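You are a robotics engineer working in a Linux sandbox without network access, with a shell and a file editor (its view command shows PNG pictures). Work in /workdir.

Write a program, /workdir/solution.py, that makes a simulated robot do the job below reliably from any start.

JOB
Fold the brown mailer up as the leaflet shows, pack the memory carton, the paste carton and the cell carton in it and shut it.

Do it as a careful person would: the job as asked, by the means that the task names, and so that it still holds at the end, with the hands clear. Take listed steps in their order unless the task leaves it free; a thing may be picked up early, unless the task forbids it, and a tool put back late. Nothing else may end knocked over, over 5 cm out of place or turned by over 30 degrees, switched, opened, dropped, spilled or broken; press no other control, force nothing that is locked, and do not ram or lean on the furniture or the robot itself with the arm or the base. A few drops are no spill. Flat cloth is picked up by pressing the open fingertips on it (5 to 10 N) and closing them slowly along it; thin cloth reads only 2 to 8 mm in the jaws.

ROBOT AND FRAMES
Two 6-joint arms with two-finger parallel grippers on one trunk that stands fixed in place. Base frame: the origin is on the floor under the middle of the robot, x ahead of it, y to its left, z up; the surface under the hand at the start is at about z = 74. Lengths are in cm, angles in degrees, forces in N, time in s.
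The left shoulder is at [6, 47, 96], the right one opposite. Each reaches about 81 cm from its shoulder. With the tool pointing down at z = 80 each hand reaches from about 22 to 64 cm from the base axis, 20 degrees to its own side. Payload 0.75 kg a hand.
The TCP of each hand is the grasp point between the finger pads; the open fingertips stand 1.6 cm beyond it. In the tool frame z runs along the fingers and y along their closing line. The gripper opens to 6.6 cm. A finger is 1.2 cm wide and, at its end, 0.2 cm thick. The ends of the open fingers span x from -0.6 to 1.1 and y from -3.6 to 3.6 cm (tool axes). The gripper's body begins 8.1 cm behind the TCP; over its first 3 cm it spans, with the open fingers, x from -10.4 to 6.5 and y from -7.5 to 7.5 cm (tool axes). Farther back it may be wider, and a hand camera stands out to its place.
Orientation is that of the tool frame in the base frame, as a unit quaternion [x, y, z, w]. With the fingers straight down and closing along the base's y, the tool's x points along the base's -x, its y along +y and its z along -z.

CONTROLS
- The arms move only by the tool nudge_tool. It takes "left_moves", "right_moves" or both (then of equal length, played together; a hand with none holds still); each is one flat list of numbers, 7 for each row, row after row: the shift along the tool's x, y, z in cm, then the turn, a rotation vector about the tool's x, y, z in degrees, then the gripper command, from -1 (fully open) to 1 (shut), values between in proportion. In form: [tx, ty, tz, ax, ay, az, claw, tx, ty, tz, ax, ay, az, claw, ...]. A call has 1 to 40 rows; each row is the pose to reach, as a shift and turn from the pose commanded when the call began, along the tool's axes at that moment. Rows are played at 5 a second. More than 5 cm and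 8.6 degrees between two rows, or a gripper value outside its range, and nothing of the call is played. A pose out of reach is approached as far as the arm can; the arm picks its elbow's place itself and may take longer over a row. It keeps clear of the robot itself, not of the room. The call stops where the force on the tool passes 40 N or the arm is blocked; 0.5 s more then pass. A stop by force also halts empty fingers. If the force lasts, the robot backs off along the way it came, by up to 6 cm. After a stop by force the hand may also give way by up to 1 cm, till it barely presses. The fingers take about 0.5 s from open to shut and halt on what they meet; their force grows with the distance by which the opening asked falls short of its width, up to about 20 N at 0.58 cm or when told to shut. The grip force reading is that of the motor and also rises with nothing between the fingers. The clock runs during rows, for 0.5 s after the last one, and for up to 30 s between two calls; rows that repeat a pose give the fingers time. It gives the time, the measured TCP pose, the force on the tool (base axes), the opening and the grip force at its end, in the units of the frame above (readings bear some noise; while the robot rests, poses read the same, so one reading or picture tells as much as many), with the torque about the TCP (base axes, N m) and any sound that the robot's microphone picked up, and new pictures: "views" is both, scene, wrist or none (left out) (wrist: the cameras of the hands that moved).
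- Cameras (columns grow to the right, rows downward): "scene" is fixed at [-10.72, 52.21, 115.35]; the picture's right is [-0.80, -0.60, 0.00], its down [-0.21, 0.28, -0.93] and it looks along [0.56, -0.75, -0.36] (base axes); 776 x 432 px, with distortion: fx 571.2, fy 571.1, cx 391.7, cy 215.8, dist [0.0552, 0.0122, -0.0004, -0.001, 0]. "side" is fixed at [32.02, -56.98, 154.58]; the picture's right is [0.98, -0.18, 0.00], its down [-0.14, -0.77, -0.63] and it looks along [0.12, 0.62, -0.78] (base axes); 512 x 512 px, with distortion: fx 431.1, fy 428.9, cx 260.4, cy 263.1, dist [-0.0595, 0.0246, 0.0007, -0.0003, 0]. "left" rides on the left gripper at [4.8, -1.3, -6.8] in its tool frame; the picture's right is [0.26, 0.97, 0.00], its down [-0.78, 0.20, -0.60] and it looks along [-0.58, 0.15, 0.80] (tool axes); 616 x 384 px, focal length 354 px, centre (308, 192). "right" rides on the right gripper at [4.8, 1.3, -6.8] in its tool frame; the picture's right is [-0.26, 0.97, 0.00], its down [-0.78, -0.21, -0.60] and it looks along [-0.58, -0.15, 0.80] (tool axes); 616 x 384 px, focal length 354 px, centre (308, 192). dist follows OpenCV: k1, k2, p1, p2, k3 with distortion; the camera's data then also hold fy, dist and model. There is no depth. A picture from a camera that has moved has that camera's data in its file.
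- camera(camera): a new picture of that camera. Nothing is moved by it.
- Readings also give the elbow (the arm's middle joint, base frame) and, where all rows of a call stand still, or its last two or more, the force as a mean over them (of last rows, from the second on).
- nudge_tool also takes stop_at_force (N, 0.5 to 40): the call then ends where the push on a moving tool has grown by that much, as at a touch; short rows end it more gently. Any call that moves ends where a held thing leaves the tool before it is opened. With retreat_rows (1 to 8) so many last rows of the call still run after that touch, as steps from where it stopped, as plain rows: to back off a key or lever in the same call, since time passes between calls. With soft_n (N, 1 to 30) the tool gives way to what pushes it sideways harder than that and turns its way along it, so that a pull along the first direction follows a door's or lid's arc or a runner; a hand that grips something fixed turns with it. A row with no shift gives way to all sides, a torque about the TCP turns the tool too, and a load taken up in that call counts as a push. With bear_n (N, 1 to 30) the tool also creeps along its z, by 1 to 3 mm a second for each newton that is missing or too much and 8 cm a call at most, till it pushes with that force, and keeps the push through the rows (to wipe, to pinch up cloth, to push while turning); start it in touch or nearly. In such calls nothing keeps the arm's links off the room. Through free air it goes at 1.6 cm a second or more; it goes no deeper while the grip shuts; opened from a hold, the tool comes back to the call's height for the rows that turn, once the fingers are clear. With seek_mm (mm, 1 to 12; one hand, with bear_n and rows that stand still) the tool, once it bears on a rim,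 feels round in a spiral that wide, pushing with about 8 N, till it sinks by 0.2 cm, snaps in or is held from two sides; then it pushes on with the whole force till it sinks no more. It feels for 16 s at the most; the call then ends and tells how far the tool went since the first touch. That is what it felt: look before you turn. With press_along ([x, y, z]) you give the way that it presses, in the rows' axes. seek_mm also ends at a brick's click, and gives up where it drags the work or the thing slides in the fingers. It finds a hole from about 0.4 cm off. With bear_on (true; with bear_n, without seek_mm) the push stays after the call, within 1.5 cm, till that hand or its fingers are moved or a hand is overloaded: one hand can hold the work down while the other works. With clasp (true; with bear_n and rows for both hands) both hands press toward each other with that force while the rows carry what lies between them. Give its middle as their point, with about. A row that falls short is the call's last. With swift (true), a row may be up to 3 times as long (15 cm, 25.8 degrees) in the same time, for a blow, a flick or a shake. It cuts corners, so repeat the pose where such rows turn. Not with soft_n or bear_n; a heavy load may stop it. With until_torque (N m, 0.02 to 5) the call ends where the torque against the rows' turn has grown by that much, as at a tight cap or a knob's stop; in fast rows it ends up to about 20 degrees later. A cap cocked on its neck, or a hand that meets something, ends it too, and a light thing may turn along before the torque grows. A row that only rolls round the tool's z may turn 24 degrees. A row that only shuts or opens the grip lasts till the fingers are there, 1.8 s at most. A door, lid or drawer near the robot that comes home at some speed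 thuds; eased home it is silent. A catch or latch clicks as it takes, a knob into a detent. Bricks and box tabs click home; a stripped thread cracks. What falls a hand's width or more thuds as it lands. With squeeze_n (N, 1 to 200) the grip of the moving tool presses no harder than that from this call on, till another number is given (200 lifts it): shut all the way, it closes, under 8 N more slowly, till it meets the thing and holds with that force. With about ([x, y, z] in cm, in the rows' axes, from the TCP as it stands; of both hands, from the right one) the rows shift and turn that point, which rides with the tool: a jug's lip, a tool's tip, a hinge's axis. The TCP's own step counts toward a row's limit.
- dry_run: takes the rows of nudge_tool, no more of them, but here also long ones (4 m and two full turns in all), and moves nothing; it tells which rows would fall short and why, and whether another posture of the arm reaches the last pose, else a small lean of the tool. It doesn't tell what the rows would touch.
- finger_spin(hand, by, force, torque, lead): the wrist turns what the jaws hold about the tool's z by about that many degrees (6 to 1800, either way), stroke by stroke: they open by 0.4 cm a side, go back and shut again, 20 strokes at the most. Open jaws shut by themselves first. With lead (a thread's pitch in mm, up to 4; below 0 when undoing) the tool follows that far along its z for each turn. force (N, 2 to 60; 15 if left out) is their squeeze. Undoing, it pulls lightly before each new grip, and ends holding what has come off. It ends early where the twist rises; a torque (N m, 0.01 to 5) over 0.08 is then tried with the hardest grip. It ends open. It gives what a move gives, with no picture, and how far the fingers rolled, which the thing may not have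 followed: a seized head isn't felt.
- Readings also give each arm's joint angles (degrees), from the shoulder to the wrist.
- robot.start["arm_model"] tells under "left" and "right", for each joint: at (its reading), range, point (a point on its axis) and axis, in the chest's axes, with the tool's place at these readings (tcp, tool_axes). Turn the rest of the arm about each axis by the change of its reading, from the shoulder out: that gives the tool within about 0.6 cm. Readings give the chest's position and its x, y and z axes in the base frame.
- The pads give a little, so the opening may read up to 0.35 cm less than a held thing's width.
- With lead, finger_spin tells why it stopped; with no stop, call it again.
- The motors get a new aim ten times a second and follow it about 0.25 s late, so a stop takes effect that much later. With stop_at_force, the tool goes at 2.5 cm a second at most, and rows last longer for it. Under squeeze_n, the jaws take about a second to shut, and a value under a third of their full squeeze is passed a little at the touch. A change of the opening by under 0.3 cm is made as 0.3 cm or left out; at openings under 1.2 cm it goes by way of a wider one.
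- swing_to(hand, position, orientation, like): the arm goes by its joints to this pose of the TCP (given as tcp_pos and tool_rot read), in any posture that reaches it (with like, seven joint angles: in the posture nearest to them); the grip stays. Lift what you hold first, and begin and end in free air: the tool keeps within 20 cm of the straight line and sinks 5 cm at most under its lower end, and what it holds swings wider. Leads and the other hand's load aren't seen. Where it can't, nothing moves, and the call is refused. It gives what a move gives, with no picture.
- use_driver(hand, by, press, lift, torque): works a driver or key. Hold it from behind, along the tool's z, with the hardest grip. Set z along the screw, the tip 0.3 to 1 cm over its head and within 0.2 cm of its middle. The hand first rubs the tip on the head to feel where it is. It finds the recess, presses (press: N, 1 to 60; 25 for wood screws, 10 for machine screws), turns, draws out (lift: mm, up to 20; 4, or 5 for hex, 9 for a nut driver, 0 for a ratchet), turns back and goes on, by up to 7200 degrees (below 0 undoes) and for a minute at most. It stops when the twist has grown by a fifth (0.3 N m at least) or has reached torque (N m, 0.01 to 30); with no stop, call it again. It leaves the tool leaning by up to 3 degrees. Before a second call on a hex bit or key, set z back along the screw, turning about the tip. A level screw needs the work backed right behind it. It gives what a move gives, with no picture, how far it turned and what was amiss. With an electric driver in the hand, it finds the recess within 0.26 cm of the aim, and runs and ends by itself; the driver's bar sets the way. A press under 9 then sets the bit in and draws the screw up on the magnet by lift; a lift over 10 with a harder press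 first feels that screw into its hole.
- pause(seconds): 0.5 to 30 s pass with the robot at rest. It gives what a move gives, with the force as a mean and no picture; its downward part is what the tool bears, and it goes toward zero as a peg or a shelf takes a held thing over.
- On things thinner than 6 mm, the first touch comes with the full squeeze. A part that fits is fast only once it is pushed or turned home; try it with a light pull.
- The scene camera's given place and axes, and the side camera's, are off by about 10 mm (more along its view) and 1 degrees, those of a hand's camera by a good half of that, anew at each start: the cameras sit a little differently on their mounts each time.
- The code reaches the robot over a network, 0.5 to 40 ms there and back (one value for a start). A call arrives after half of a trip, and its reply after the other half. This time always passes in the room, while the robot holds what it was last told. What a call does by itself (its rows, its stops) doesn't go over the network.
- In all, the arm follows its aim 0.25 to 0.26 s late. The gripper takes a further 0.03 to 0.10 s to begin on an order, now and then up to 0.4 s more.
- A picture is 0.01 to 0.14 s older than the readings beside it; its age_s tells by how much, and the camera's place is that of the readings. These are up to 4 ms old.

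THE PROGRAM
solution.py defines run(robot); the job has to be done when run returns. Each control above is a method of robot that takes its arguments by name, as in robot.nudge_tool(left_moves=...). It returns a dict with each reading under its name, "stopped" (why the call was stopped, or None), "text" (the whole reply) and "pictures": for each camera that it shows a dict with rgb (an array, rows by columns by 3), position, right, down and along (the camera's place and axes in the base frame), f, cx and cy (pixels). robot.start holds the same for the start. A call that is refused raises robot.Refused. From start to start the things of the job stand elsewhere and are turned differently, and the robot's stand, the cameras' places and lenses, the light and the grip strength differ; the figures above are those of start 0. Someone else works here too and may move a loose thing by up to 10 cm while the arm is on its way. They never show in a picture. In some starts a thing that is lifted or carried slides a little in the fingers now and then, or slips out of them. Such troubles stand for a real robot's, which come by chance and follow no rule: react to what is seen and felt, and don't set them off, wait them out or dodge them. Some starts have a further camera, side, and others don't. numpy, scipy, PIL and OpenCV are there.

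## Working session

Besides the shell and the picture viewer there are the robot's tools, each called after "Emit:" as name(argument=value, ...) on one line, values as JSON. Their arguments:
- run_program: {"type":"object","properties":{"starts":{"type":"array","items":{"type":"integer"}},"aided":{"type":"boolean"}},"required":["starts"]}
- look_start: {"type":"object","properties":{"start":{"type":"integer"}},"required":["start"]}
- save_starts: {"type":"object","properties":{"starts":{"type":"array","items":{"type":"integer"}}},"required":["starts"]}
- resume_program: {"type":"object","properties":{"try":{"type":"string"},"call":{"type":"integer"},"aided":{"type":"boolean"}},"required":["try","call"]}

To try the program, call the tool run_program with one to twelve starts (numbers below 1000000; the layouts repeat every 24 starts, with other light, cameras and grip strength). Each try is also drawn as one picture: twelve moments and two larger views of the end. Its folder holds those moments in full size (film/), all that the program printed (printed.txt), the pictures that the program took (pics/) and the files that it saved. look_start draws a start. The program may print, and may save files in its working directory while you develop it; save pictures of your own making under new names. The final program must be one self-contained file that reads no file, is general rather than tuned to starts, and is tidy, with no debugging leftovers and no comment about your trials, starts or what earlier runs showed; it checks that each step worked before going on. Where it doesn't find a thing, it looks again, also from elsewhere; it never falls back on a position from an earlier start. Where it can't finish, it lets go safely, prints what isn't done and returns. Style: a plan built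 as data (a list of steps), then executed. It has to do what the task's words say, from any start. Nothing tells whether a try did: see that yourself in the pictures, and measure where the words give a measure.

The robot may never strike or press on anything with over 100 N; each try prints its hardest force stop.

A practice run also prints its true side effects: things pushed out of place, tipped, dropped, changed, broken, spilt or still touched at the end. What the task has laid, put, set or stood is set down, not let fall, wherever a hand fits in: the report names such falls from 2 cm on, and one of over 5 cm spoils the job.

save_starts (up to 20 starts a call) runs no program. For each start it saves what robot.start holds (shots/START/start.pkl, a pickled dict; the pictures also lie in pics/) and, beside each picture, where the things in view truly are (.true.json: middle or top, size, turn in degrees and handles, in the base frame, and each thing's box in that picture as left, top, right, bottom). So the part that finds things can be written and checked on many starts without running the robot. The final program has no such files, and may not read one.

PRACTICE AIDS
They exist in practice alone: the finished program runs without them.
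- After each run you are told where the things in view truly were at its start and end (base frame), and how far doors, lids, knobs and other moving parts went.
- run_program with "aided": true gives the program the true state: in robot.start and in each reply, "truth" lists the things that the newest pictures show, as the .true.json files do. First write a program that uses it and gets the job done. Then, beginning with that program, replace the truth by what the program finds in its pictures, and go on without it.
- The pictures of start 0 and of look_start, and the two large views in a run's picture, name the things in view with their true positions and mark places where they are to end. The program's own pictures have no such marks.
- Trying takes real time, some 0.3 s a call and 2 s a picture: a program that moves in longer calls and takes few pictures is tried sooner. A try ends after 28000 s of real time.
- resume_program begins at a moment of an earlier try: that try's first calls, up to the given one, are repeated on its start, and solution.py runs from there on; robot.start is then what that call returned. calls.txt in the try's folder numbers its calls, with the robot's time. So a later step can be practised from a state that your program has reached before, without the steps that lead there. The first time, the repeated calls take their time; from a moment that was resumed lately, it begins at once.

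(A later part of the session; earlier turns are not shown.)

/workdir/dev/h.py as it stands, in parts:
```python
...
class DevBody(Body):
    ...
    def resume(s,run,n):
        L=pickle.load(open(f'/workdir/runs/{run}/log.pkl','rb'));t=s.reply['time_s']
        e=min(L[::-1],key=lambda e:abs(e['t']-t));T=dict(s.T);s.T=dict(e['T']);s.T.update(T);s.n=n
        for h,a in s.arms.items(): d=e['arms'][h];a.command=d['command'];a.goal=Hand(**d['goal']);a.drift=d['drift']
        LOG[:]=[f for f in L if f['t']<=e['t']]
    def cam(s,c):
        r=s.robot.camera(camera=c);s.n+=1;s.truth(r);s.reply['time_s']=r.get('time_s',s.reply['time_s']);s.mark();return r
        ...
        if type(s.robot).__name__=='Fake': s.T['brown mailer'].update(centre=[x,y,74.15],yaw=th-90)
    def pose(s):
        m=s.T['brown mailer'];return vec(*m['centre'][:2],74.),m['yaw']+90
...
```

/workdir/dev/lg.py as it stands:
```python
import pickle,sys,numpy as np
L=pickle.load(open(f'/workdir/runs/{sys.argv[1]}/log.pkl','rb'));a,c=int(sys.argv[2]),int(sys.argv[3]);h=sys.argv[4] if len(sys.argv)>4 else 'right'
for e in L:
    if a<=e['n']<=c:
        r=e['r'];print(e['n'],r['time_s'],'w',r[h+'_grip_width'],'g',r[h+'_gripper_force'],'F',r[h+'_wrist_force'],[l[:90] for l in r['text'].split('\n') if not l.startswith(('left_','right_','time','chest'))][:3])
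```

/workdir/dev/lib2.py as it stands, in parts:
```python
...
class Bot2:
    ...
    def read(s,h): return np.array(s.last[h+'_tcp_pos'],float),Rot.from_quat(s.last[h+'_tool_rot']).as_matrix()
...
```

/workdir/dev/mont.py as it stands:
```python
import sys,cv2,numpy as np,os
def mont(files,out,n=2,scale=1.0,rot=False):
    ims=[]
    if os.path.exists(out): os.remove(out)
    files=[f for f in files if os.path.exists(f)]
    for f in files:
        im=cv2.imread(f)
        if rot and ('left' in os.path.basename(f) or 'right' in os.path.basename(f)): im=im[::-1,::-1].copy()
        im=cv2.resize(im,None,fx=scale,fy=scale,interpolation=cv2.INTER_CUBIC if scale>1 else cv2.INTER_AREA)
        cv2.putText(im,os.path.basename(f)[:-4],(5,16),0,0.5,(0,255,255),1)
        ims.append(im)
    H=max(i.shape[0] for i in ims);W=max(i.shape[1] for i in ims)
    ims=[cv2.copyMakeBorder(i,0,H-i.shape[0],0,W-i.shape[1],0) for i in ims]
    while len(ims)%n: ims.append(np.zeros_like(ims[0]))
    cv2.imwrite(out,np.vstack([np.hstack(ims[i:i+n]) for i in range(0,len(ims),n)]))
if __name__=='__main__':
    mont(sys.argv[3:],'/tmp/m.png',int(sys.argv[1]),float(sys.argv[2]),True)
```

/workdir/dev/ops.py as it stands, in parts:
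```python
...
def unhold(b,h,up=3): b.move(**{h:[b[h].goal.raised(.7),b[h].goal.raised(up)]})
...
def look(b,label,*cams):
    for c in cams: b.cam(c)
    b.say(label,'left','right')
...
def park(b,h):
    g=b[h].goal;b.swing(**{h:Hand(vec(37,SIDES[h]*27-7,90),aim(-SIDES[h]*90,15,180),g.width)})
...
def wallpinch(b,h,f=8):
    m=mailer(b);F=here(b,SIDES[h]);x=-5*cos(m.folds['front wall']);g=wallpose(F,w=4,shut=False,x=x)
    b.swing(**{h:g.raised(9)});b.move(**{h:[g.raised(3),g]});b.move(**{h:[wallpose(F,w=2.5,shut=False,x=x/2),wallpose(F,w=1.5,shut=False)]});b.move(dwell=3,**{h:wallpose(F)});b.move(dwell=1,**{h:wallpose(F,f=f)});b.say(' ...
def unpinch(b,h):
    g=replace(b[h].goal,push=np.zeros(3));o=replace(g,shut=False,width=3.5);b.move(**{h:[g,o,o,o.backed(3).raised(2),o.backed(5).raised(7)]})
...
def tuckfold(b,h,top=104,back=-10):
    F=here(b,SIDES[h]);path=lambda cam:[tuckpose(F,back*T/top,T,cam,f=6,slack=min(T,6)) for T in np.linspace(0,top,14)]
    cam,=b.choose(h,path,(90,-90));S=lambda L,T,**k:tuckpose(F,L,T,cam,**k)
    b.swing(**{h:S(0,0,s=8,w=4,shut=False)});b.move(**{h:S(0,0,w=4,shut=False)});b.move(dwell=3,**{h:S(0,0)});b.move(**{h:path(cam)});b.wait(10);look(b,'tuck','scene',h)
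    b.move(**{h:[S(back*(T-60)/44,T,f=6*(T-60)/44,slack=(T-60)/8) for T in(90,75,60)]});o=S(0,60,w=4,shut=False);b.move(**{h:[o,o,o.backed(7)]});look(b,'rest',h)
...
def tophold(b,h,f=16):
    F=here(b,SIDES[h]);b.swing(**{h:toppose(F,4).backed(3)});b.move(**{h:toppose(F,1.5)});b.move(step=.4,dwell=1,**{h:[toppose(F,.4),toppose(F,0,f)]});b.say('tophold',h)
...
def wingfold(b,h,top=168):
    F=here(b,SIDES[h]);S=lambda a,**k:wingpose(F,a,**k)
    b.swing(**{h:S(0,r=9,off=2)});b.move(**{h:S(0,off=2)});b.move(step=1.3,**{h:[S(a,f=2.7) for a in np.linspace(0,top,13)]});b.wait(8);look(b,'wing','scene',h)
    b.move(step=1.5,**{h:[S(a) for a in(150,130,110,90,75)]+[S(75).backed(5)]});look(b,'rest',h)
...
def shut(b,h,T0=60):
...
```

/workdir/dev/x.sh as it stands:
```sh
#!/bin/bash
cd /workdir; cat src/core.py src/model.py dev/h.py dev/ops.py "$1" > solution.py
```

```bash
cd /workdir; ls runs/057_start20 runs/057_start20/pics | tail -30; sed -n 148,178p dev/ops.py; python3 dev/mont.py 2 1.0 $(ls runs/057_start20/pics/*.png | tail -3)
```

```text
runs/057_start20:
calls.txt
film
film.png
log.pkl
pics
printed.txt
solution.py

runs/057_start20/pics:
223_left.json
223_left.png
225_left.json
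225_left.png
227_left.json
227_left.png
230_left.json
230_left.png
232_left.json
232_left.png
235_left.json
235_left.png
238_left.json
238_left.png
242_left.json
242_left.png
243_right.json
243_right.png
244_scene.json
244_scene.png
    return vec(8.82,.15)+6.31*d(al)+.69*d(al+ph/2)+s*d(ps)+(.15+out)*d(ps-90)
def rollpose(F,al,ph,x=-1.5,lean=18,f=2.5,w=None,t=None,shut=False,s=4.4):
    ps=al+ph;t=np.interp(ps,[20,110,200,250],[40,20,14,0]) if t is None else t
    R=rot_y(-lean*np.interp(ps,[20,90],[0,1]))@aim(-90,t,180)
    if ps<110-t: p=chain(al,ph,5.98)+vec(-1.5*sin(t),-1.5*cos(t))+vec(.8*cos(t),-.8*sin(t))
    else: p=chain(al,ph,s,.26*max(sin(ps),0))
    if w is None: w=np.interp(ps,[125,175,195,225,270],[0,6.6,6.6,4.8,1.3])
    return F((x,p[0],max(p[1],.3)),R,w,-1,f*vec(0,-sin(ps),cos(ps)),shut)
def roll(b,h,a0=18):
    F=here(b,SIDES[h]);S=lambda *a,**k:rollpose(F,*a,**k);o=OTHER[h]
    g=S(0,a0,f=0);out=F.M@vec(0,1,0);b.swing(**{h:g.moved(out*2).raised(5)});b.move(**{h:[g.moved(out*2),g]})
    b.move(step=1.5,**{h:[S(al,a0+al/9,f=1) for al in(10,25,40,55,70,82,92)]});look(b,'up',o,h)
    b.move(step=1.5,**{h:[S(92,ph) for ph in(45,60,75,90)]});look(b,'level',o,h)
    b.move(step=1,**{h:[S(91,ph) for ph in(105,120,135)]});look(b,'225',o)
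    b.move(step=1,**{h:[S(90,ph) for ph in(150,165,175)]});look(b,'265',o)
    b.move(dwell=4,**{h:S(90,180,f=0,w=1,shut=True)});look(b,'squeezed',o,'scene')
    g=replace(b[h].goal.by_finger(0),shut=False,width=3);b.move(**{h:[g,g,g.backed(7)]});look(b,'rest',o,h)
def upright(b,h,end,y=5,top=95):
    F=here(b,SIDES[h])
    if end<0: S=lambda a,**k:frontpose(here(b),a,y=SIDES[h]*y,**k);b.swing(**{h:S(65,off=1).raised(5)});b.move(**{h:[S(65,off=1),S(70),S(80,f=1),S(top,f=2)]},dwell=5);b.move(**{h:[S(80),S(65,off=1),S(65,off=1).raised(5)]})
def edgelift(b,h,x=-2.5,t=20,top=55,N=4,down=2):
    G=crease(mailer(b),h+' inner wall',x);L=5.98;R=aim(-90,t,180)
    S=lambda y,z,F=(0,0,0):G((0,y,z),R,3,1,F)
    b.swing(**{h:S(L+1.2,6)});b.move(**{h:S(L+1.2,1.5)});b.move(step=.4,dwell=1,**{h:[S(L+1.2,.6),S(L+1.1,.1,(0,0,-down))]})
    b.move(step=.3,dwell=1,**{h:[S(L+1,.1,(0,-1.5,-down)),S(L,.1,(0,-1.5,-down)),S(L,.1,(0,-N,-down))]});b.say('touch',h)
    arc=lambda a,n:S(L*cos(a),.1+L*sin(a),(0,-n*cos(a),-n*sin(a)*.5))
    b.move(dwell=5,**{h:[arc(a,N) for a in (2,7,13,19,*np.arange(25,top+1,7.5))]});b.say('top',h)
    b.move(**{h:[S(L*cos(top)+1,L*sin(top)),S(L+2.5,L*sin(top)-.5)]});b.say('rest')
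def backpose(F,a,f=0,y=None,off=0,w=4.):
    r=np.interp(a,[30,100,125],[18,18.6,12.5]) if f>=0 else 12.5;y=np.interp(a,[60,100],[4,5.7]) if y is None else y
    return padpose(F,a,r,y,w,65,az=np.interp(a,[30,90,150],[-70,-90,-100]),f=abs(f),off=off)
```

View /tmp/m.png

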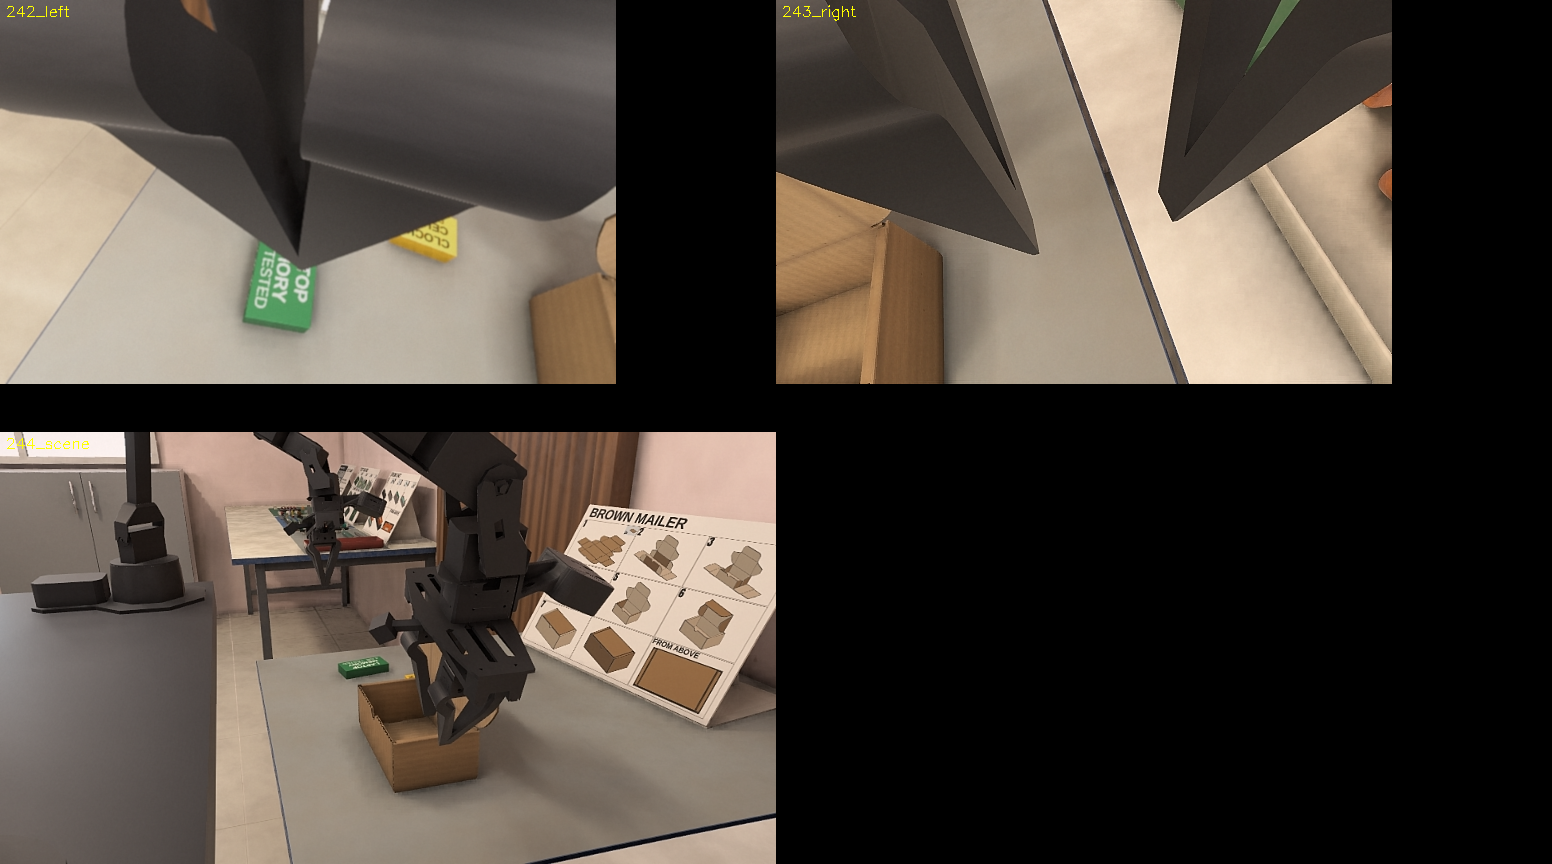

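```bash
cd /workdir; cat > /tmp/j.py <<'E'
def job(b):
    b.resume('057_start20',200)
    tuckfold(b,'right',top=100,back=-12)
    park(b,'right');tophold(b,'left');wingfold(b,'right');park(b,'right');unhold(b,'left');park(b,'left')
    tophold(b,'right');wingfold(b,'left');park(b,'left');unhold(b,'right');park(b,'right');look(b,'end','left','right','scene')
E
dev/x.sh /tmp/j.py; python3 dev/fake2.py 20 057 200 2>&1 | cut -c1-200
```

```text
#207 tuck M42.5,-10.2,-0.1,0,t0 BW=89 FW=89 LBE=89 LFE=89 LIW=96 LOW=90 LWT=83 RBE=89 RFE=89 RIW=85 ROW=90 RWT=94 |l [-5.5 30.2 16. ] e[-0.1 -0.1 -0. ] w0.0 |r [ 5.2  0.  16.2] e[-0.1 -0.8 -2.1] w0.0
#210 rest M42.5,-10.2,-0.1,0,t0 BW=89 FW=89 LBE=89 LFE=89 LIW=96 LOW=90 LWT=83 RBE=89 RFE=89 RIW=85 ROW=90 RWT=94 |l [-5.5 30.2 16. ] e[-0.1 -0.1 -0. ] w0.0 |r [-2.6  0.  20.9] e[-0.1 -0.2  0.5] w4.0
#214 tophold M42.5,-10.2,-0.1,0,t0 BW=89 FW=89 LBE=89 LFE=89 LIW=96 LOW=90 LWT=83 RBE=89 RFE=89 RIW=85 ROW=90 RWT=94 |l [-1.   8.2  7. ] e[-1.4  2.5 -4.8] w6.6
#220 wing M42.5,-10.2,-0.1,0,t0 BW=89 FW=89 LBE=89 LFE=89 LIW=96 LOW=90 LWT=83 RBE=89 RFE=89 RIW=85 ROW=90 RWT=94 |l [-1.   8.2  7. ] e[-1.4  2.5 -4.8] w6.6 |r [ 3.7 -3.6 11.6] e[ 1.4 -0.7  0.1] w0.0
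#222 rest M42.5,-10.2,-0.1,0,t0 BW=89 FW=89 LBE=89 LFE=89 LIW=96 LOW=90 LWT=83 RBE=89 RFE=89 RIW=85 ROW=90 RWT=94 |l [-1.   8.2  7. ] e[-1.4  2.5 -4.8] w6.6 |r [  0.1 -13.9  12.9] e[-0.3  0.1  0.4] w0
#228 tophold M42.5,-10.2,-0.1,0,t0 BW=89 FW=89 LBE=89 LFE=89 LIW=96 LOW=90 LWT=83 RBE=89 RFE=89 RIW=85 ROW=90 RWT=94 |r [-1.  -8.2  7. ] e[-2.1 -2.2 -3.6] w6.6
#234 wing M42.5,-10.2,-0.1,0,t0 BW=89 FW=89 LBE=89 LFE=89 LIW=96 LOW=90 LWT=83 RBE=89 RFE=89 RIW=85 ROW=90 RWT=94 |l [ 3.7  3.6 11.6] e[ 1.9  1.  -0. ] w0.0 |r [-1.  -8.2  7. ] e[-2.1 -2.2 -3.6] w6.6
#236 rest M42.5,-10.2,-0.1,0,t0 BW=89 FW=89 LBE=89 LFE=89 LIW=96 LOW=90 LWT=83 RBE=89 RFE=89 RIW=85 ROW=90 RWT=94 |l [ 0.1 13.9 12.9] e[-0.2 -0.   0.6] w0.0 |r [-1.  -8.2  7. ] e[-2.1 -2.2 -3.6] w6.6
#242 end M42.5,-10.2,-0.1,0,t0 BW=89 FW=89 LBE=89 LFE=89 LIW=96 LOW=90 LWT=83 RBE=89 RFE=89 RIW=85 ROW=90 RWT=94 |l [-5.5 30.2 16. ] e[0.  0.1 0.4] w0.0 |r [ -5.5 -23.8  16. ] e[-0.2 -0.1  0.3] w6.6
```

Emit:
resume_program(try="057_start20", call=200, aided=true)

```text
start 20: the program ran to its end; ended at 449 s after 42 calls; force stops 0; side effects: none; picture: runs/058_start20/film.png
truly, at the start (base frame, cm): brown mailer middle [34.5, -7.5, 74.1], turned -103.0 degrees; memory carton middle [42.7, 19.2, 74.8], turned -171.0 degrees; brown mailer inside top [34.9, -7.6, 74.3], turned -103.0 degrees; paste carton middle [67.5, 13.2, 74.9], turned 131.0 degrees; cell carton middle [48.7, 9.3, 74.8], turned 88.0 degrees; brown mailer back wall middle [42.6, -9.3, 74.1], turned to -0.0 degrees (shut 90.0, open 0.0); brown mailer front wall middle [26.5, -5.7, 74.1], turned to 0.0 degrees (shut 90.0, open 0.0); brown mailer right outer wall middle [31.9, -19.3, 74.1], turned to -0.0 degrees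 (shut 90.0, open 0.0); brown mailer right back ear middle [40.1, -19.8, 74.1], turned to 0.0 degrees (shut 90.0, open 0.0); brown mailer right front ear middle [24.2, -16.3, 74.1], turned to -0.0 degrees (shut 90.0, open 0.0); brown mailer right wall top middle [31.2, -22.7, 74.1], turned to -0.0 degrees (shut 90.0, open 0.0); brown mailer left outer wall middle [37.1, 4.2, 74.1], turned to -0.0 degrees (shut 90.0, open 0.0); brown mailer left back ear middle [44.8, 1.2, 74.1], turned to 0.0 degrees (shut 90.0, open 0.0); brown mailer left front ear middle [28.9, 4.7, 74.1], turned to -0.0 degrees (shut 90.0, open 0.0); brown mailer lid middle [50.6, -11.1, 74.1], turned to -0.0 degrees (shut 90.0, open 0.0); brown mailer right inner wall middle [30.4, -26.0, 74.1], turned to -0.0 degrees (shut 90.0, open 0.0)
truly, at the end (base frame, cm): brown mailer middle [41.0, -7.7, 74.2], turned -83.0 degrees; memory carton middle [42.7, 19.2, 74.8], turned -171.0 degrees; brown mailer inside top [41.4, -7.6, 74.3], turned -83.0 degrees; paste carton middle [67.5, 13.2, 74.9], turned 131.0 degrees; cell carton middle [50.0, 9.0, 74.8], turned 91.0 degrees; brown mailer left lid wing middle [44.8, 2.9, 85.4], turned to -0.5 degrees (shut 90.0, open 0.0); brown mailer right lid wing middle [47.1, -17.0, 85.4], turned to 0.9 degrees (shut 90.0, open 0.0); brown mailer right wall top middle [41.9, -16.1, 80.4], turned to 94.8 degrees (shut 90.0, open 0.0); brown mailer left wall top middle [40.0, 0.8, 80.5], turned to 82.9 degrees (shut 90.0, open 0.0); brown mailer right outer wall middle [42.0, -16.5, 77.3], turned to 89.6 degrees (shut 90.0, open 0.0); brown mailer right inner wall middle [41.9, -15.7, 77.3], turned to 84.5 degrees (shut 90.0, open 0.0); brown mailer left outer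 wall middle [40.0, 1.1, 77.3], turned to 89.6 degrees (shut 90.0, open 0.0); brown mailer left inner wall middle [40.0, 0.4, 77.5], turned to 96.4 degrees (shut 90.0, open 0.0); brown mailer left back ear middle [42.9, 1.1, 77.2], turned to 89.4 degrees (shut 90.0, open 0.0); washing basket middle [39.7, -55.0, 75.7], turned -92.0 degrees; brown mailer tuck flap middle [43.7, -7.4, 92.1], turned to 50.6 degrees (shut 90.0, open 0.0)
truly, parts that move: brown mailer back wall turns from 90 (shut) to 0 (open) degrees: -0 at the start, -0 to 90 on the way, 90 at the end; brown mailer front wall turns from 90 (shut) to 0 (open) degrees: 0 at the start, 0 to 89.5 on the way, 89.5 at the end; brown mailer right outer wall turns from 90 (shut) to 0 (open) degrees: -0 at the start, -0 to 89.6 on the way, 89.6 at the end; brown mailer right back ear turns from 90 (shut) to 0 (open) degrees: 0 at the start, 0 to 89.4 on the way, 89.4 at the end; brown mailer right front ear turns from 90 (shut) to 0 (open) degrees: -0 at the start, -0 to -0 on the way, -0 at the end; brown mailer right wall top turns from 90 (shut) to 0 (open) degrees: -0 at the start, -0 to 95 on the way, 94.8 at the end; brown mailer left outer wall turns from 90 (shut) to 0 (open) degrees: -0 at the start, -0 to 90.4 on the way, 89.6 at the end; brown mailer left back ear turns from 90 (shut) to 0 (open) degrees: 0 at the start, 0 to 90 on the way, 89.4 at the end
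#207 tuck M42.6,-10.0,0.8,-1,t10 BW=90 FW=89 LBE=89 LFE=89 LIW=96 LOW=90 LWT=83 L=10 RBE=89 RFE=89 RIW=85 ROW=90 RWT=94 TF=94 |l [-6.1 29.9 16. ] e[-0.1 -0.   0.1] w0.0 |r [ 5.1 -0.1 16.2] e[-0.2  0.1 -0.1] w0.2
#210 rest M42.3,-10.2,-0.1,1,t0 BW=90 FW=89 LBE=89 LFE=89 LIW=96 LOW=90 LWT=83 RBE=89 RFE=89 RIW=85 ROW=90 RWT=94 TF=55 |l [-4.8 30.3 16. ] e[-0.1 -0.   0.1] w0.0 |r [-2.4  0.  20.9] e[ 0. -0.  0.] w4.0
#214 tophold M42.3,-10.2,0.5,1,t4 BW=90 FW=89 LBE=89 LFE=89 LIW=96 LOW=90 LWT=83 RBE=89 RFE=89 RIW=85 ROW=90 RWT=94 TF=55 |l [-1.   8.2  7. ] e[ 0.2  0.7 -0.1] w6.6
#220 wing M42.5,-10.2,0.8,1,t5 BW=90 FW=89 LBE=89 LFE=89 LIW=96 LOW=90 LWT=83 RBE=89 RFE=89 RIW=85 ROW=90 RWT=94 TF=55 |l [-1.2  8.3  7. ] e[ 0.2  0.8 -0.1] w6.6 |r [ 3.5 -3.6 11.6] e[ 1.  -0.4  0.5] w0.0
#222 rest M42.5,-10.2,0.8,1,t5 BW=90 FW=90 LBE=89 LFE=89 LIW=96 LOW=90 LWT=83 RBE=89 RFE=89 RIW=85 ROW=90 RWT=94 TF=55 |l [-1.2  8.3  7. ] e[ 0.2  0.8 -0.2] w6.6 |r [ -0.1 -13.9  12.9] e[-0.3  0.4  0.1] w0.0
#228 tophold M42.6,-10.4,1.3,2,t9 BW=90 FW=90 LBE=89 LFE=89 LIW=96 LOW=90 LWT=83 RBE=89 RFE=89 RIW=85 ROW=90 RWT=95 TF=55 |r [-1.  -8.2  7. ] e[-0.4 -1.  -0.2] w6.6
#234 wing M45.2,-9.7,6.4,-16,t41 BW=90 FW=90 LBE=90 LFE=90 LIW=96 LOW=90 LWT=83 L=3 RBE=89 RFE=89 RIW=84 RLW=-7 ROW=90 RWT=95 TF=55 |l [ 0.1  3.2 11.6] e[3.5 3.8 1.2] w0.0 |r [-0.7 -9.4  7. ] e[ 0.9 -3.3 -2.5] w6.6
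#236 rest M40.9,-7.7,0.0,6,t0 BW=90 FW=90 LBE=89 LFE=90 LIW=96 LOW=90 LWT=83 RBE=89 RFE=89 RIW=84 ROW=90 RWT=95 TF=51 |l [ 2.5 11.  12.9] e[-0.2 -0.2 -0.4] w0.0 |r [ -0.2 -10.9   7. ] e[-2.  -1.7 -3.1] w6.6
#242 end M41.0,-7.7,0.0,7,t0 BW=90 FW=90 LBE=89 LFE=90 LIW=96 LOW=90 LWT=83 RBE=89 RFE=89 RIW=84 ROW=90 RWT=95 TF=51 |l [-0.6 28.  16. ] e[ 0.1 -0.   0.1] w0.0 |r [ -7.2 -25.6  16. ] e[-0.3  0.2 -0. ] w6.6
```

```bash
cd /workdir; ls runs/058_start20/pics/*.png | tail -22 | xargs -n1 basename | tr '\n' ' '; python3 dev/mont.py 3 0.7 $(ls runs/058_start20/pics/*.png | tail -13 | head -9)
```

```text
246_scene.png 253_scene.png 254_right.png 257_right.png 267_scene.png 268_right.png 270_right.png 282_scene.png 283_left.png 285_left.png 289_left.png 290_right.png 291_scene.png 
```

View /tmp/m.png

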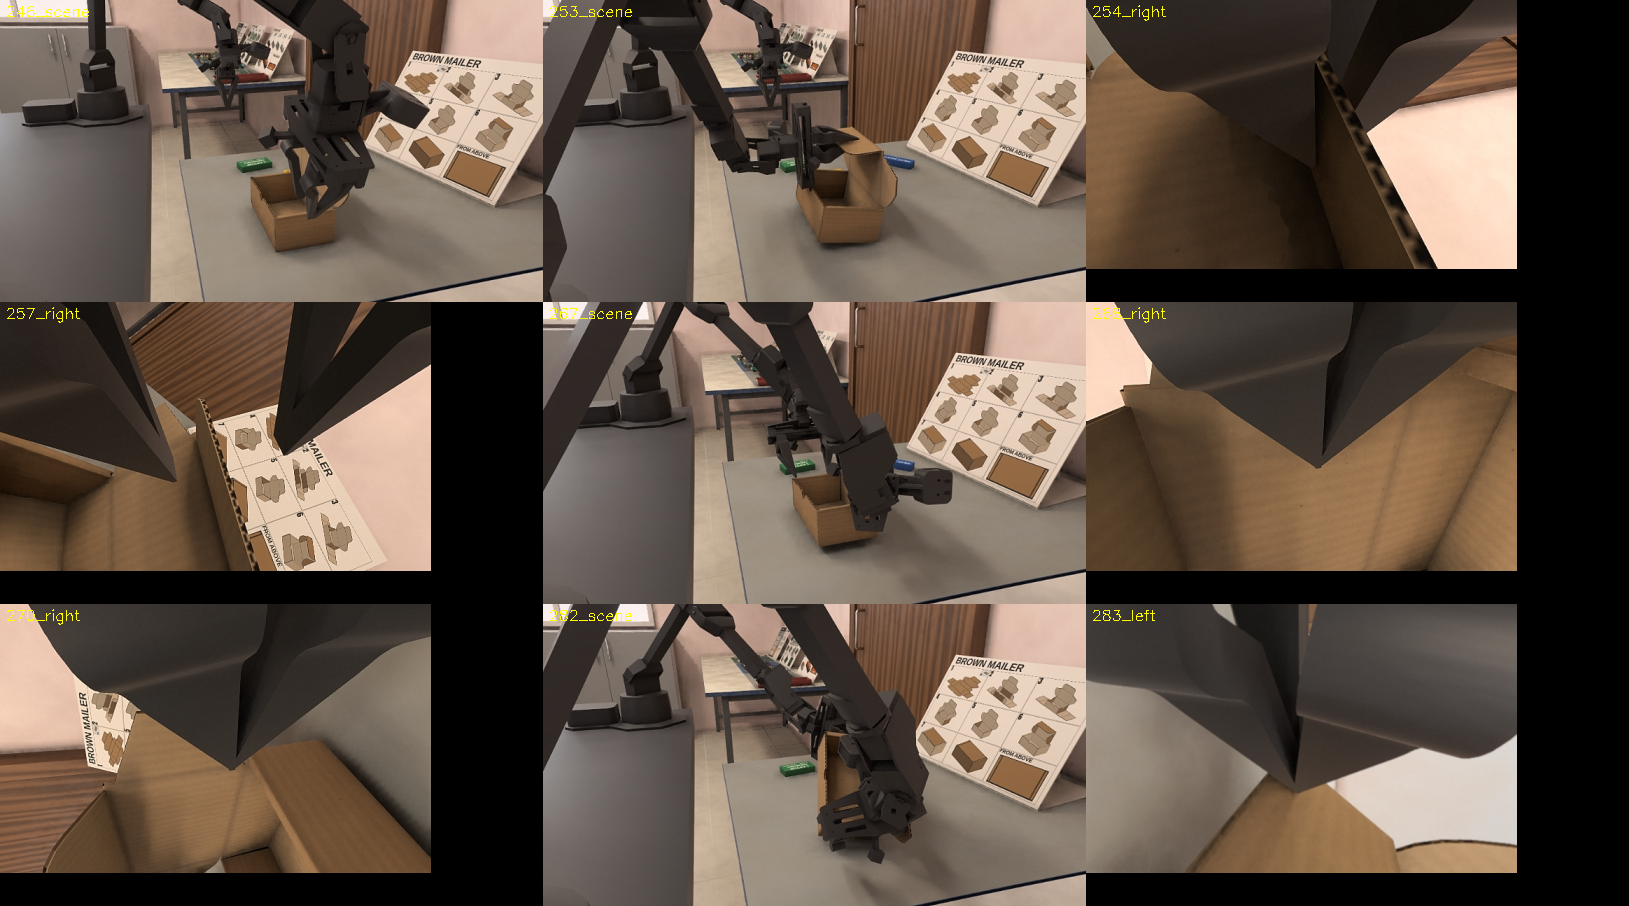

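```bash
cd /workdir
cat > /tmp/j.py <<'E'
def job(b):
    b.resume('057_start20',200)
    wallpinch(b,'left');wingfold(b,'right');park(b,'right');unpinch(b,'left');park(b,'left')
    wallpinch(b,'right');wingfold(b,'left');park(b,'left');unpinch(b,'right');b.cam('scene')
    tuckfold(b,'right',top=96,back=-3);shut(b,'right');park(b,'right');look(b,'end','left','right','scene')
E
sed -i "s/^        out=f\"#{s.n} {label}\(.*\)if abs(t.get('now',0))>1.9)/        out=f\"#{s.n} {label}\1if abs(t.get('now',0))>1.9 and s.fresh(n,t))/" dev/h.py
python3 - <<'E'
s=open('/workdir/dev/h.py').read()
s=s.replace("    def pose(s):","""    def fresh(s,n,t):
        old=s.__dict__.setdefault('said',{});new=abs(old.get(n,0)-t['now'])>1.5
        if new: old[n]=t['now']
        return new
    def pose(s):""")
s=s.replace("if abs(t.get('now',0))>1.9 and s.fresh(n,t))","if 'now' in t and s.fresh(n,t))")
open('/workdir/dev/h.py','w').write(s)
E
dev/x.sh /tmp/j.py; python3 dev/fake2.py 20 057 200 2>&1 | cut -c1-160
```

```text
#205 wallpinch M42.5,-10.2,-0.1,0,t0 BW=89 FW=89 LBE=89 LFE=89 LIW=96 LOW=90 LWT=83 RBE=89 RFE=89 RIW=85 ROW=90 RWT=94 |l [-5.1  3.   4.2] e[-0.9  1.4 -2.7] w0.
#211 wing M42.5,-10.2,-0.1,0,t0  |l [-5.1  3.   4.2] e[-0.9  1.4 -2.7] w0.0 |r [ 3.7 -3.6 11.6] e[ 1.4 -0.7  0.1] w0.0
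#213 rest M42.5,-10.2,-0.1,0,t0  |l [-5.1  3.   4.2] e[-0.9  1.4 -2.7] w0.0 |r [  0.1 -13.9  12.9] e[-0.3  0.1  0.4] w0.0
#221 wallpinch M42.5,-10.2,-0.1,0,t0  |r [-5.1 -3.   4.2] e[-0.9 -1.2 -1.8] w0.0
#227 wing M42.5,-10.2,-0.1,0,t0  |l [ 3.7  3.6 11.6] e[ 1.9  1.  -0. ] w0.0 |r [-5.1 -3.   4.2] e[-0.9 -1.2 -1.8] w0.0
#229 rest M42.5,-10.2,-0.1,0,t0  |l [ 0.1 13.9 12.9] e[-0.2 -0.   0.6] w0.0 |r [-5.1 -3.   4.2] e[-0.9 -1.2 -1.8] w0.0
#239 tuck M42.5,-10.2,-0.1,0,t0  |l [-5.5 30.2 16. ] e[0.  0.1 0.4] w0.0 |r [ 3.7  0.  16.3] e[ 0.  -0.8 -2. ] w0.0
#242 rest M42.5,-10.2,-0.1,0,t0  |l [-5.5 30.2 16. ] e[0.  0.1 0.4] w0.0 |r [-2.6  0.  20.9] e[-0.1 -0.2  0.5] w4.0
#246 corner M42.5,-10.2,-0.1,0,t0  |l [-5.5 30.2 16. ] e[0.  0.1 0.4] w0.0 |r [ 1.7  0.  14.7] e[-0.1 -0.  -0.6] w4.1
#248 20 M42.5,-10.2,-0.1,0,t0  |l [-5.5 30.2 16. ] e[0.  0.1 0.4] w0.0 |r [-0.9  0.  13.1] e[-0.9  0.5  0.3] w3.6
#250 40 M42.5,-10.2,-0.1,0,t0  |l [-5.5 30.2 16. ] e[0.  0.1 0.4] w0.0 |r [-2.8  0.  10.6] e[-0.8  0.2 -0.6] w3.6
#253 65 M42.5,-10.2,-0.1,0,t0  |l [-5.5 30.2 16. ] e[0.  0.1 0.4] w0.0 |r [-4.1  0.   7.7] e[-0.7 -0.1 -0.8] w3.4
#254 pressed M42.5,-10.2,-0.1,0,t0  |r [-2.9  0.   6.5] e[-1.4 -1.  -2. ] w6.0
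#255 shut M42.5,-10.2,-0.1,0,t0  |l [-5.5 30.2 16. ] e[0.  0.1 0.4] w0.0 |r [-2.9  0.   6.5] e[-1.4 -1.  -2. ] w6.0
#259 off M42.5,-10.2,-0.1,0,t0  |l [-5.5 30.2 16. ] e[0.  0.1 0.4] w0.0 |r [-2.9  0.  12.6] e[0.1 0.3 0.9] w6.0
#263 end M42.5,-10.2,-0.1,0,t0  |l [-5.5 30.2 16. ] e[0.  0.1 0.4] w0.0 |r [ -5.5 -23.8  16. ] e[-0.2 -0.   0.3] w6.0
```

Emit:
resume_program(try="057_start20", call=200, aided=true)

```text
start 20: the program ran to its end; ended at 475 s after 63 calls; force stops 0; side effects: none; picture: runs/059_start20/film.png
truly, at the start (base frame, cm): brown mailer middle [34.5, -7.5, 74.1], turned -103.0 degrees; memory carton middle [42.7, 19.2, 74.8], turned -171.0 degrees; brown mailer inside top [34.9, -7.6, 74.3], turned -103.0 degrees; paste carton middle [67.5, 13.2, 74.9], turned 131.0 degrees; cell carton middle [48.7, 9.3, 74.8], turned 88.0 degrees; brown mailer back wall middle [42.6, -9.3, 74.1], turned to -0.0 degrees (shut 90.0, open 0.0); brown mailer front wall middle [26.5, -5.7, 74.1], turned to 0.0 degrees (shut 90.0, open 0.0); brown mailer right outer wall middle [31.9, -19.3, 74.1], turned to -0.0 degrees (shut 90.0, open 0.0); brown mailer right back ear middle [40.1, -19.8, 74.1], turned to 0.0 degrees (shut 90.0, open 0.0); brown mailer right front ear middle [24.2, -16.3, 74.1], turned to -0.0 degrees (shut 90.0, open 0.0); brown mailer right wall top middle [31.2, -22.7, 74.1], turned to -0.0 degrees (shut 90.0, open 0.0); brown mailer left outer wall middle [37.1, 4.2, 74.1], turned to -0.0 degrees (shut 90.0, open 0.0); brown mailer left back ear middle [44.8, 1.2, 74.1], turned to 0.0 degrees (shut 90.0, open 0.0); brown mailer left front ear middle [28.9, 4.7, 74.1], turned to -0.0 degrees (shut 90.0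, open 0.0); brown mailer lid middle [50.6, -11.1, 74.1], turned to -0.0 degrees (shut 90.0, open 0.0); brown mailer right inner wall middle [30.4, -26.0, 74.1], turned to -0.0 degrees (shut 90.0, open 0.0)
truly, at the end (base frame, cm): brown mailer middle [41.4, -9.8, 74.1], turned -88.0 degrees; memory carton middle [42.7, 19.2, 74.8], turned -171.0 degrees; paste carton middle [67.5, 13.2, 74.9], turned 131.0 degrees; cell carton middle [50.0, 9.0, 74.8], turned 91.0 degrees; brown mailer right wall top middle [41.8, -18.4, 80.4], turned to 92.0 degrees (shut 90.0, open 0.0); brown mailer right lid wing middle [41.3, -17.1, 81.5], turned to 101.8 degrees (shut 90.0, open 0.0); brown mailer right outer wall middle [41.8, -18.7, 77.3], turned to 89.6 degrees (shut 90.0, open 0.0); brown mailer right inner wall middle [41.7, -18.0, 77.4], turned to 87.3 degrees (shut 90.0, open 0.0); brown mailer left wall top middle [41.1, -1.3, 80.5], turned to 82.5 degrees (shut 90.0, open 0.0); brown mailer tuck flap middle [35.6, -10.1, 85.3], turned to 53.2 degrees (shut 90.0, open 0.0); brown mailer left lid wing middle [40.8, -2.7, 81.5], turned to 102.2 degrees (shut 90.0, open 0.0); brown mailer left outer wall middle [41.0, -1.0, 77.3], turned to 89.6 degrees (shut 90.0, open 0.0); brown mailer lid middle [42.3, -9.8, 83.3], turned to 53.6 degrees (shut 90.0, open 0.0); washing basket middle [39.7, -55.0, 75.7], turned -92.0 degrees; brown mailer left inner wall middle [41.1, -1.7, 77.5], turned to 96.8 degrees (shut 90.0, open 0.0); brown mailer front wall middle [36.3, -10.1, 77.3], turned to 90.9 degrees (shut 90.0, open 0.0)
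truly, parts that move: brown mailer back wall turns from 90 (shut) to 0 (open) degrees: -0 at the start, -0 to 91.2 on the way, 91.2 at the end; brown mailer front wall turns from 90 (shut) to 0 (open) degrees: 0 at the start, 0 to 91.2 on the way, 90.9 at the end; brown mailer right outer wall turns from 90 (shut) to 0 (open) degrees: -0 at the start, -0 to 89.6 on the way, 89.6 at the end; brown mailer right back ear turns from 90 (shut) to 0 (open) degrees: 0 at the start, 0 to 89.5 on the way, 89.5 at the end; brown mailer right front ear turns from 90 (shut) to 0 (open) degrees: -0 at the start, -0 to -0 on the way, -0 at the end; brown mailer right wall top turns from 90 (shut) to 0 (open) degrees: -0 at the start, -0 to 94.1 on the way, 92 at the end; brown mailer left outer wall turns from 90 (shut) to 0 (open) degrees: -0 at the start, -0 to 89.6 on the way, 89.6 at the end; brown mailer left back ear turns from 90 (shut) to 0 (open) degrees: 0 at the start, 0 to 89.4 on the way, 89.4 at the end
#205 wallpinch M42.5,-10.1,0.1,0,t1 BW=89 FW=89 LBE=89 LFE=89 LIW=96 LOW=90 LWT=83 RBE=89 RFE=89 RIW=85 ROW=90 RWT=94 |l [-5.1  2.9  4.2] e[-0.2  0.1 -0.4] w0.2
#211 wing M42.4,-10.0,-0.1,0,t0 L=-6 RLW=172 |l [-5.   2.8  4.2] e[-0.1  0.3 -0.4] w0.2 |r [ 3.8 -3.7 11.6] e[ 1.  -0.4  0.2] w0.0
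#213 rest M42.4,-10.0,0.0,0,t0 L=-2 RLW=102 |l [-5.   2.8  4.2] e[-0.1  0.3 -0.4] w0.2 |r [  0.2 -14.   12.9] e[-0.2  0.4  0. ] w0.0
#221 wallpinch M42.4,-10.5,0.0,1,t1 RLW=104 |r [-5.  -2.9  4.2] e[-0.2 -0.  -0.1] w0.2
#227 wing M42.4,-10.5,-0.1,1,t0 LLW=172 L=-6 |l [ 3.7  3.6 11.6] e[ 1.3  0.6 -0.1] w0.0 |r [-5.  -2.9  4.2] e[-0.2 -0.  -0.1] w0.2
#229 rest M42.4,-10.5,0.0,1,t0 LLW=102 L=-2 |l [ 0.1 13.9 12.9] e[-0.1 -0.2 -0.4] w0.0 |r [-5.  -2.9  4.2] e[-0.2 -0.  -0.1] w0.2
#239 tuck M42.4,-10.0,0.3,1,t4 L=9 RLW=102 TF=94 |l [-4.9 30.1 16. ] e[ 0.1 -0.   0.2] w0.0 |r [ 3.6 -0.1 16.3] e[-0.1 -0.1 -0.2] w0.2
#242 rest M42.2,-10.0,-0.1,1,t0 L=1 TF=55 |l [-4.7 30.1 16. ] e[ 0.1 -0.   0.2] w0.0 |r [-2.5 -0.1 20.9] e[-0. -0. -0.] w4.0
#246 corner M42.3,-9.9,0.0,1,t0 L=3 TF=112 |l [-4.8 30.  16. ] e[ 0.1 -0.   0.2] w0.0 |r [ 1.6 -0.1 14.7] e[-0.1  0.1  0.3] w4.0
#248 20 M42.3,-9.6,0.0,2,t0 BW=91 L=22 RIW=87 RWT=92 |l [-4.3 29.8 16. ] e[ 0.1 -0.   0.2] w0.0 |r [-1.  -0.4 13.1] e[-0.6  0.5  0. ] w3.6
#250 40 M42.2,-9.7,-0.1,1,t0 L=41 |l [-4.7 29.8 16. ] e[ 0.1 -0.   0.3] w0.0 |r [-2.8 -0.3 10.6] e[-0.7  0.4  0.1] w3.6
#253 65 M42.8,-9.7,-0.1,1,t0 L=57 TF=102 |l [-5.3 29.8 16. ] e[ 0.1 -0.   0.3] w0.0 |r [-4.7 -0.3  7.7] e[0.  0.5 0.9] w3.8
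#254 pressed M41.4,-9.8,-0.1,2,t0 FW=91 L=87 TF=39 |r [-2.1 -0.2  6.5] e[-0.5  0.2  0.3] w6.2
#255 shut M41.4,-9.8,-0.1,2,t0  |l [-3.4 29.9 16. ] e[ 0.1 -0.   0.3] w0.0 |r [-2.1 -0.2  6.5] e[-0.5  0.2  0.3] w6.2
#259 off M41.4,-9.8,-0.1,2,t0 L=54 TF=53 |l [-3.4 29.9 16. ] e[ 0.1 -0.   0.3] w0.0 |r [-2.1 -0.2 12.6] e[-0.2  0.1 -0.2] w6.0
#263 end M41.4,-9.8,-0.1,2,t0  |l [-3.4 29.9 16. ] e[ 0.1 -0.   0.3] w0.0 |r [ -5.2 -24.   16. ] e[-0.3  0.2 -0. ] w6.0
```

```bash
cd /workdir; ls runs/059_start20/pics/*.png | xargs -n1 basename | tr '\n' ' '; python3 - <<'E'
import glob,cv2,numpy as np
fs=sorted(glob.glob('/workdir/runs/059_start20/pics/*scene.png'))[-7:-1]
ims=[cv2.resize(cv2.imread(f)[120:400,280:600],None,fx=1.6,fy=1.6,interpolation=cv2.INTER_CUBIC) for f in fs]
cv2.imwrite('/tmp/m.png',np.vstack([np.hstack(ims[:3]),np.hstack(ims[3:])]))
E
python3 dev/lg.py 059_start20 243 256
```

```text
247_scene.png 258_scene.png 259_right.png 261_right.png 275_scene.png 276_left.png 278_left.png 281_scene.png 288_scene.png 289_right.png 292_right.png 295_scene.png 296_right.png 298_scene.png 300_scene.png 302_scene.png 303_right.png 305_scene.png 308_scene.png 309_right.png 311_left.png 312_right.png 313_scene.png 243 449.3 w 4.0 g 0.1 F [-13.5, -13.0, -5.8] ["right joints allow a turn about the tool's z of: [220.0, -120.0]"]
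244 451.8 w 4.05 g 0.7 F [2.2, 0.5, 7.6] ["right joints allow a turn about the tool's z of: [220.0, -120.0]"]
245 451.8 w 4.05 g 0.7 F [2.2, 0.5, 7.6] ["right joints allow a turn about the tool's z of: [220.0, -120.0]"]
246 451.8 w 4.05 g 0.7 F [2.2, 0.5, 7.6] ["right joints allow a turn about the tool's z of: [220.0, -120.0]"]
247 453.7 w 3.62 g 2.6 F [7.6, 8.3, 0.2] ["right joints allow a turn about the tool's z of: [200.0, -140.0]"]
248 453.7 w 3.62 g 2.6 F [7.6, 8.3, 0.2] ["right joints allow a turn about the tool's z of: [200.0, -140.0]"]
249 455.0 w 3.62 g 2.8 F [1.7, 3.2, 4.6] ["right joints allow a turn about the tool's z of: [180.0, -170.0]"]
250 455.0 w 3.62 g 2.8 F [1.7, 3.2, 4.6] ["right joints allow a turn about the tool's z of: [180.0, -170.0]"]
251 456.6 w 3.75 g 7.3 F [-1.6, -4.6, 14.2] ["right joints allow a turn about the tool's z of: [170.0, -180.0]"]
252 456.6 w 3.75 g 7.3 F [-1.6, -4.6, 14.2] ["right joints allow a turn about the tool's z of: [170.0, -180.0]"]
253 456.6 w 3.75 g 7.3 F [-1.6, -4.6, 14.2] ["right joints allow a turn about the tool's z of: [170.0, -180.0]"]
254 459.6 w 6.18 g 2.9 F [-0.5, -1.8, 16.7] ["right joints allow a turn about the tool's z of: [200.0, -150.0]"]
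255 459.6 w 6.18 g 2.9 F [-0.5, -1.8, 16.7] ["right joints allow a turn about the tool's z of: [200.0, -150.0]"]
256 470.1 w 6.13 g 2.2 F [-2.2, -1.0, 18.2] []
```

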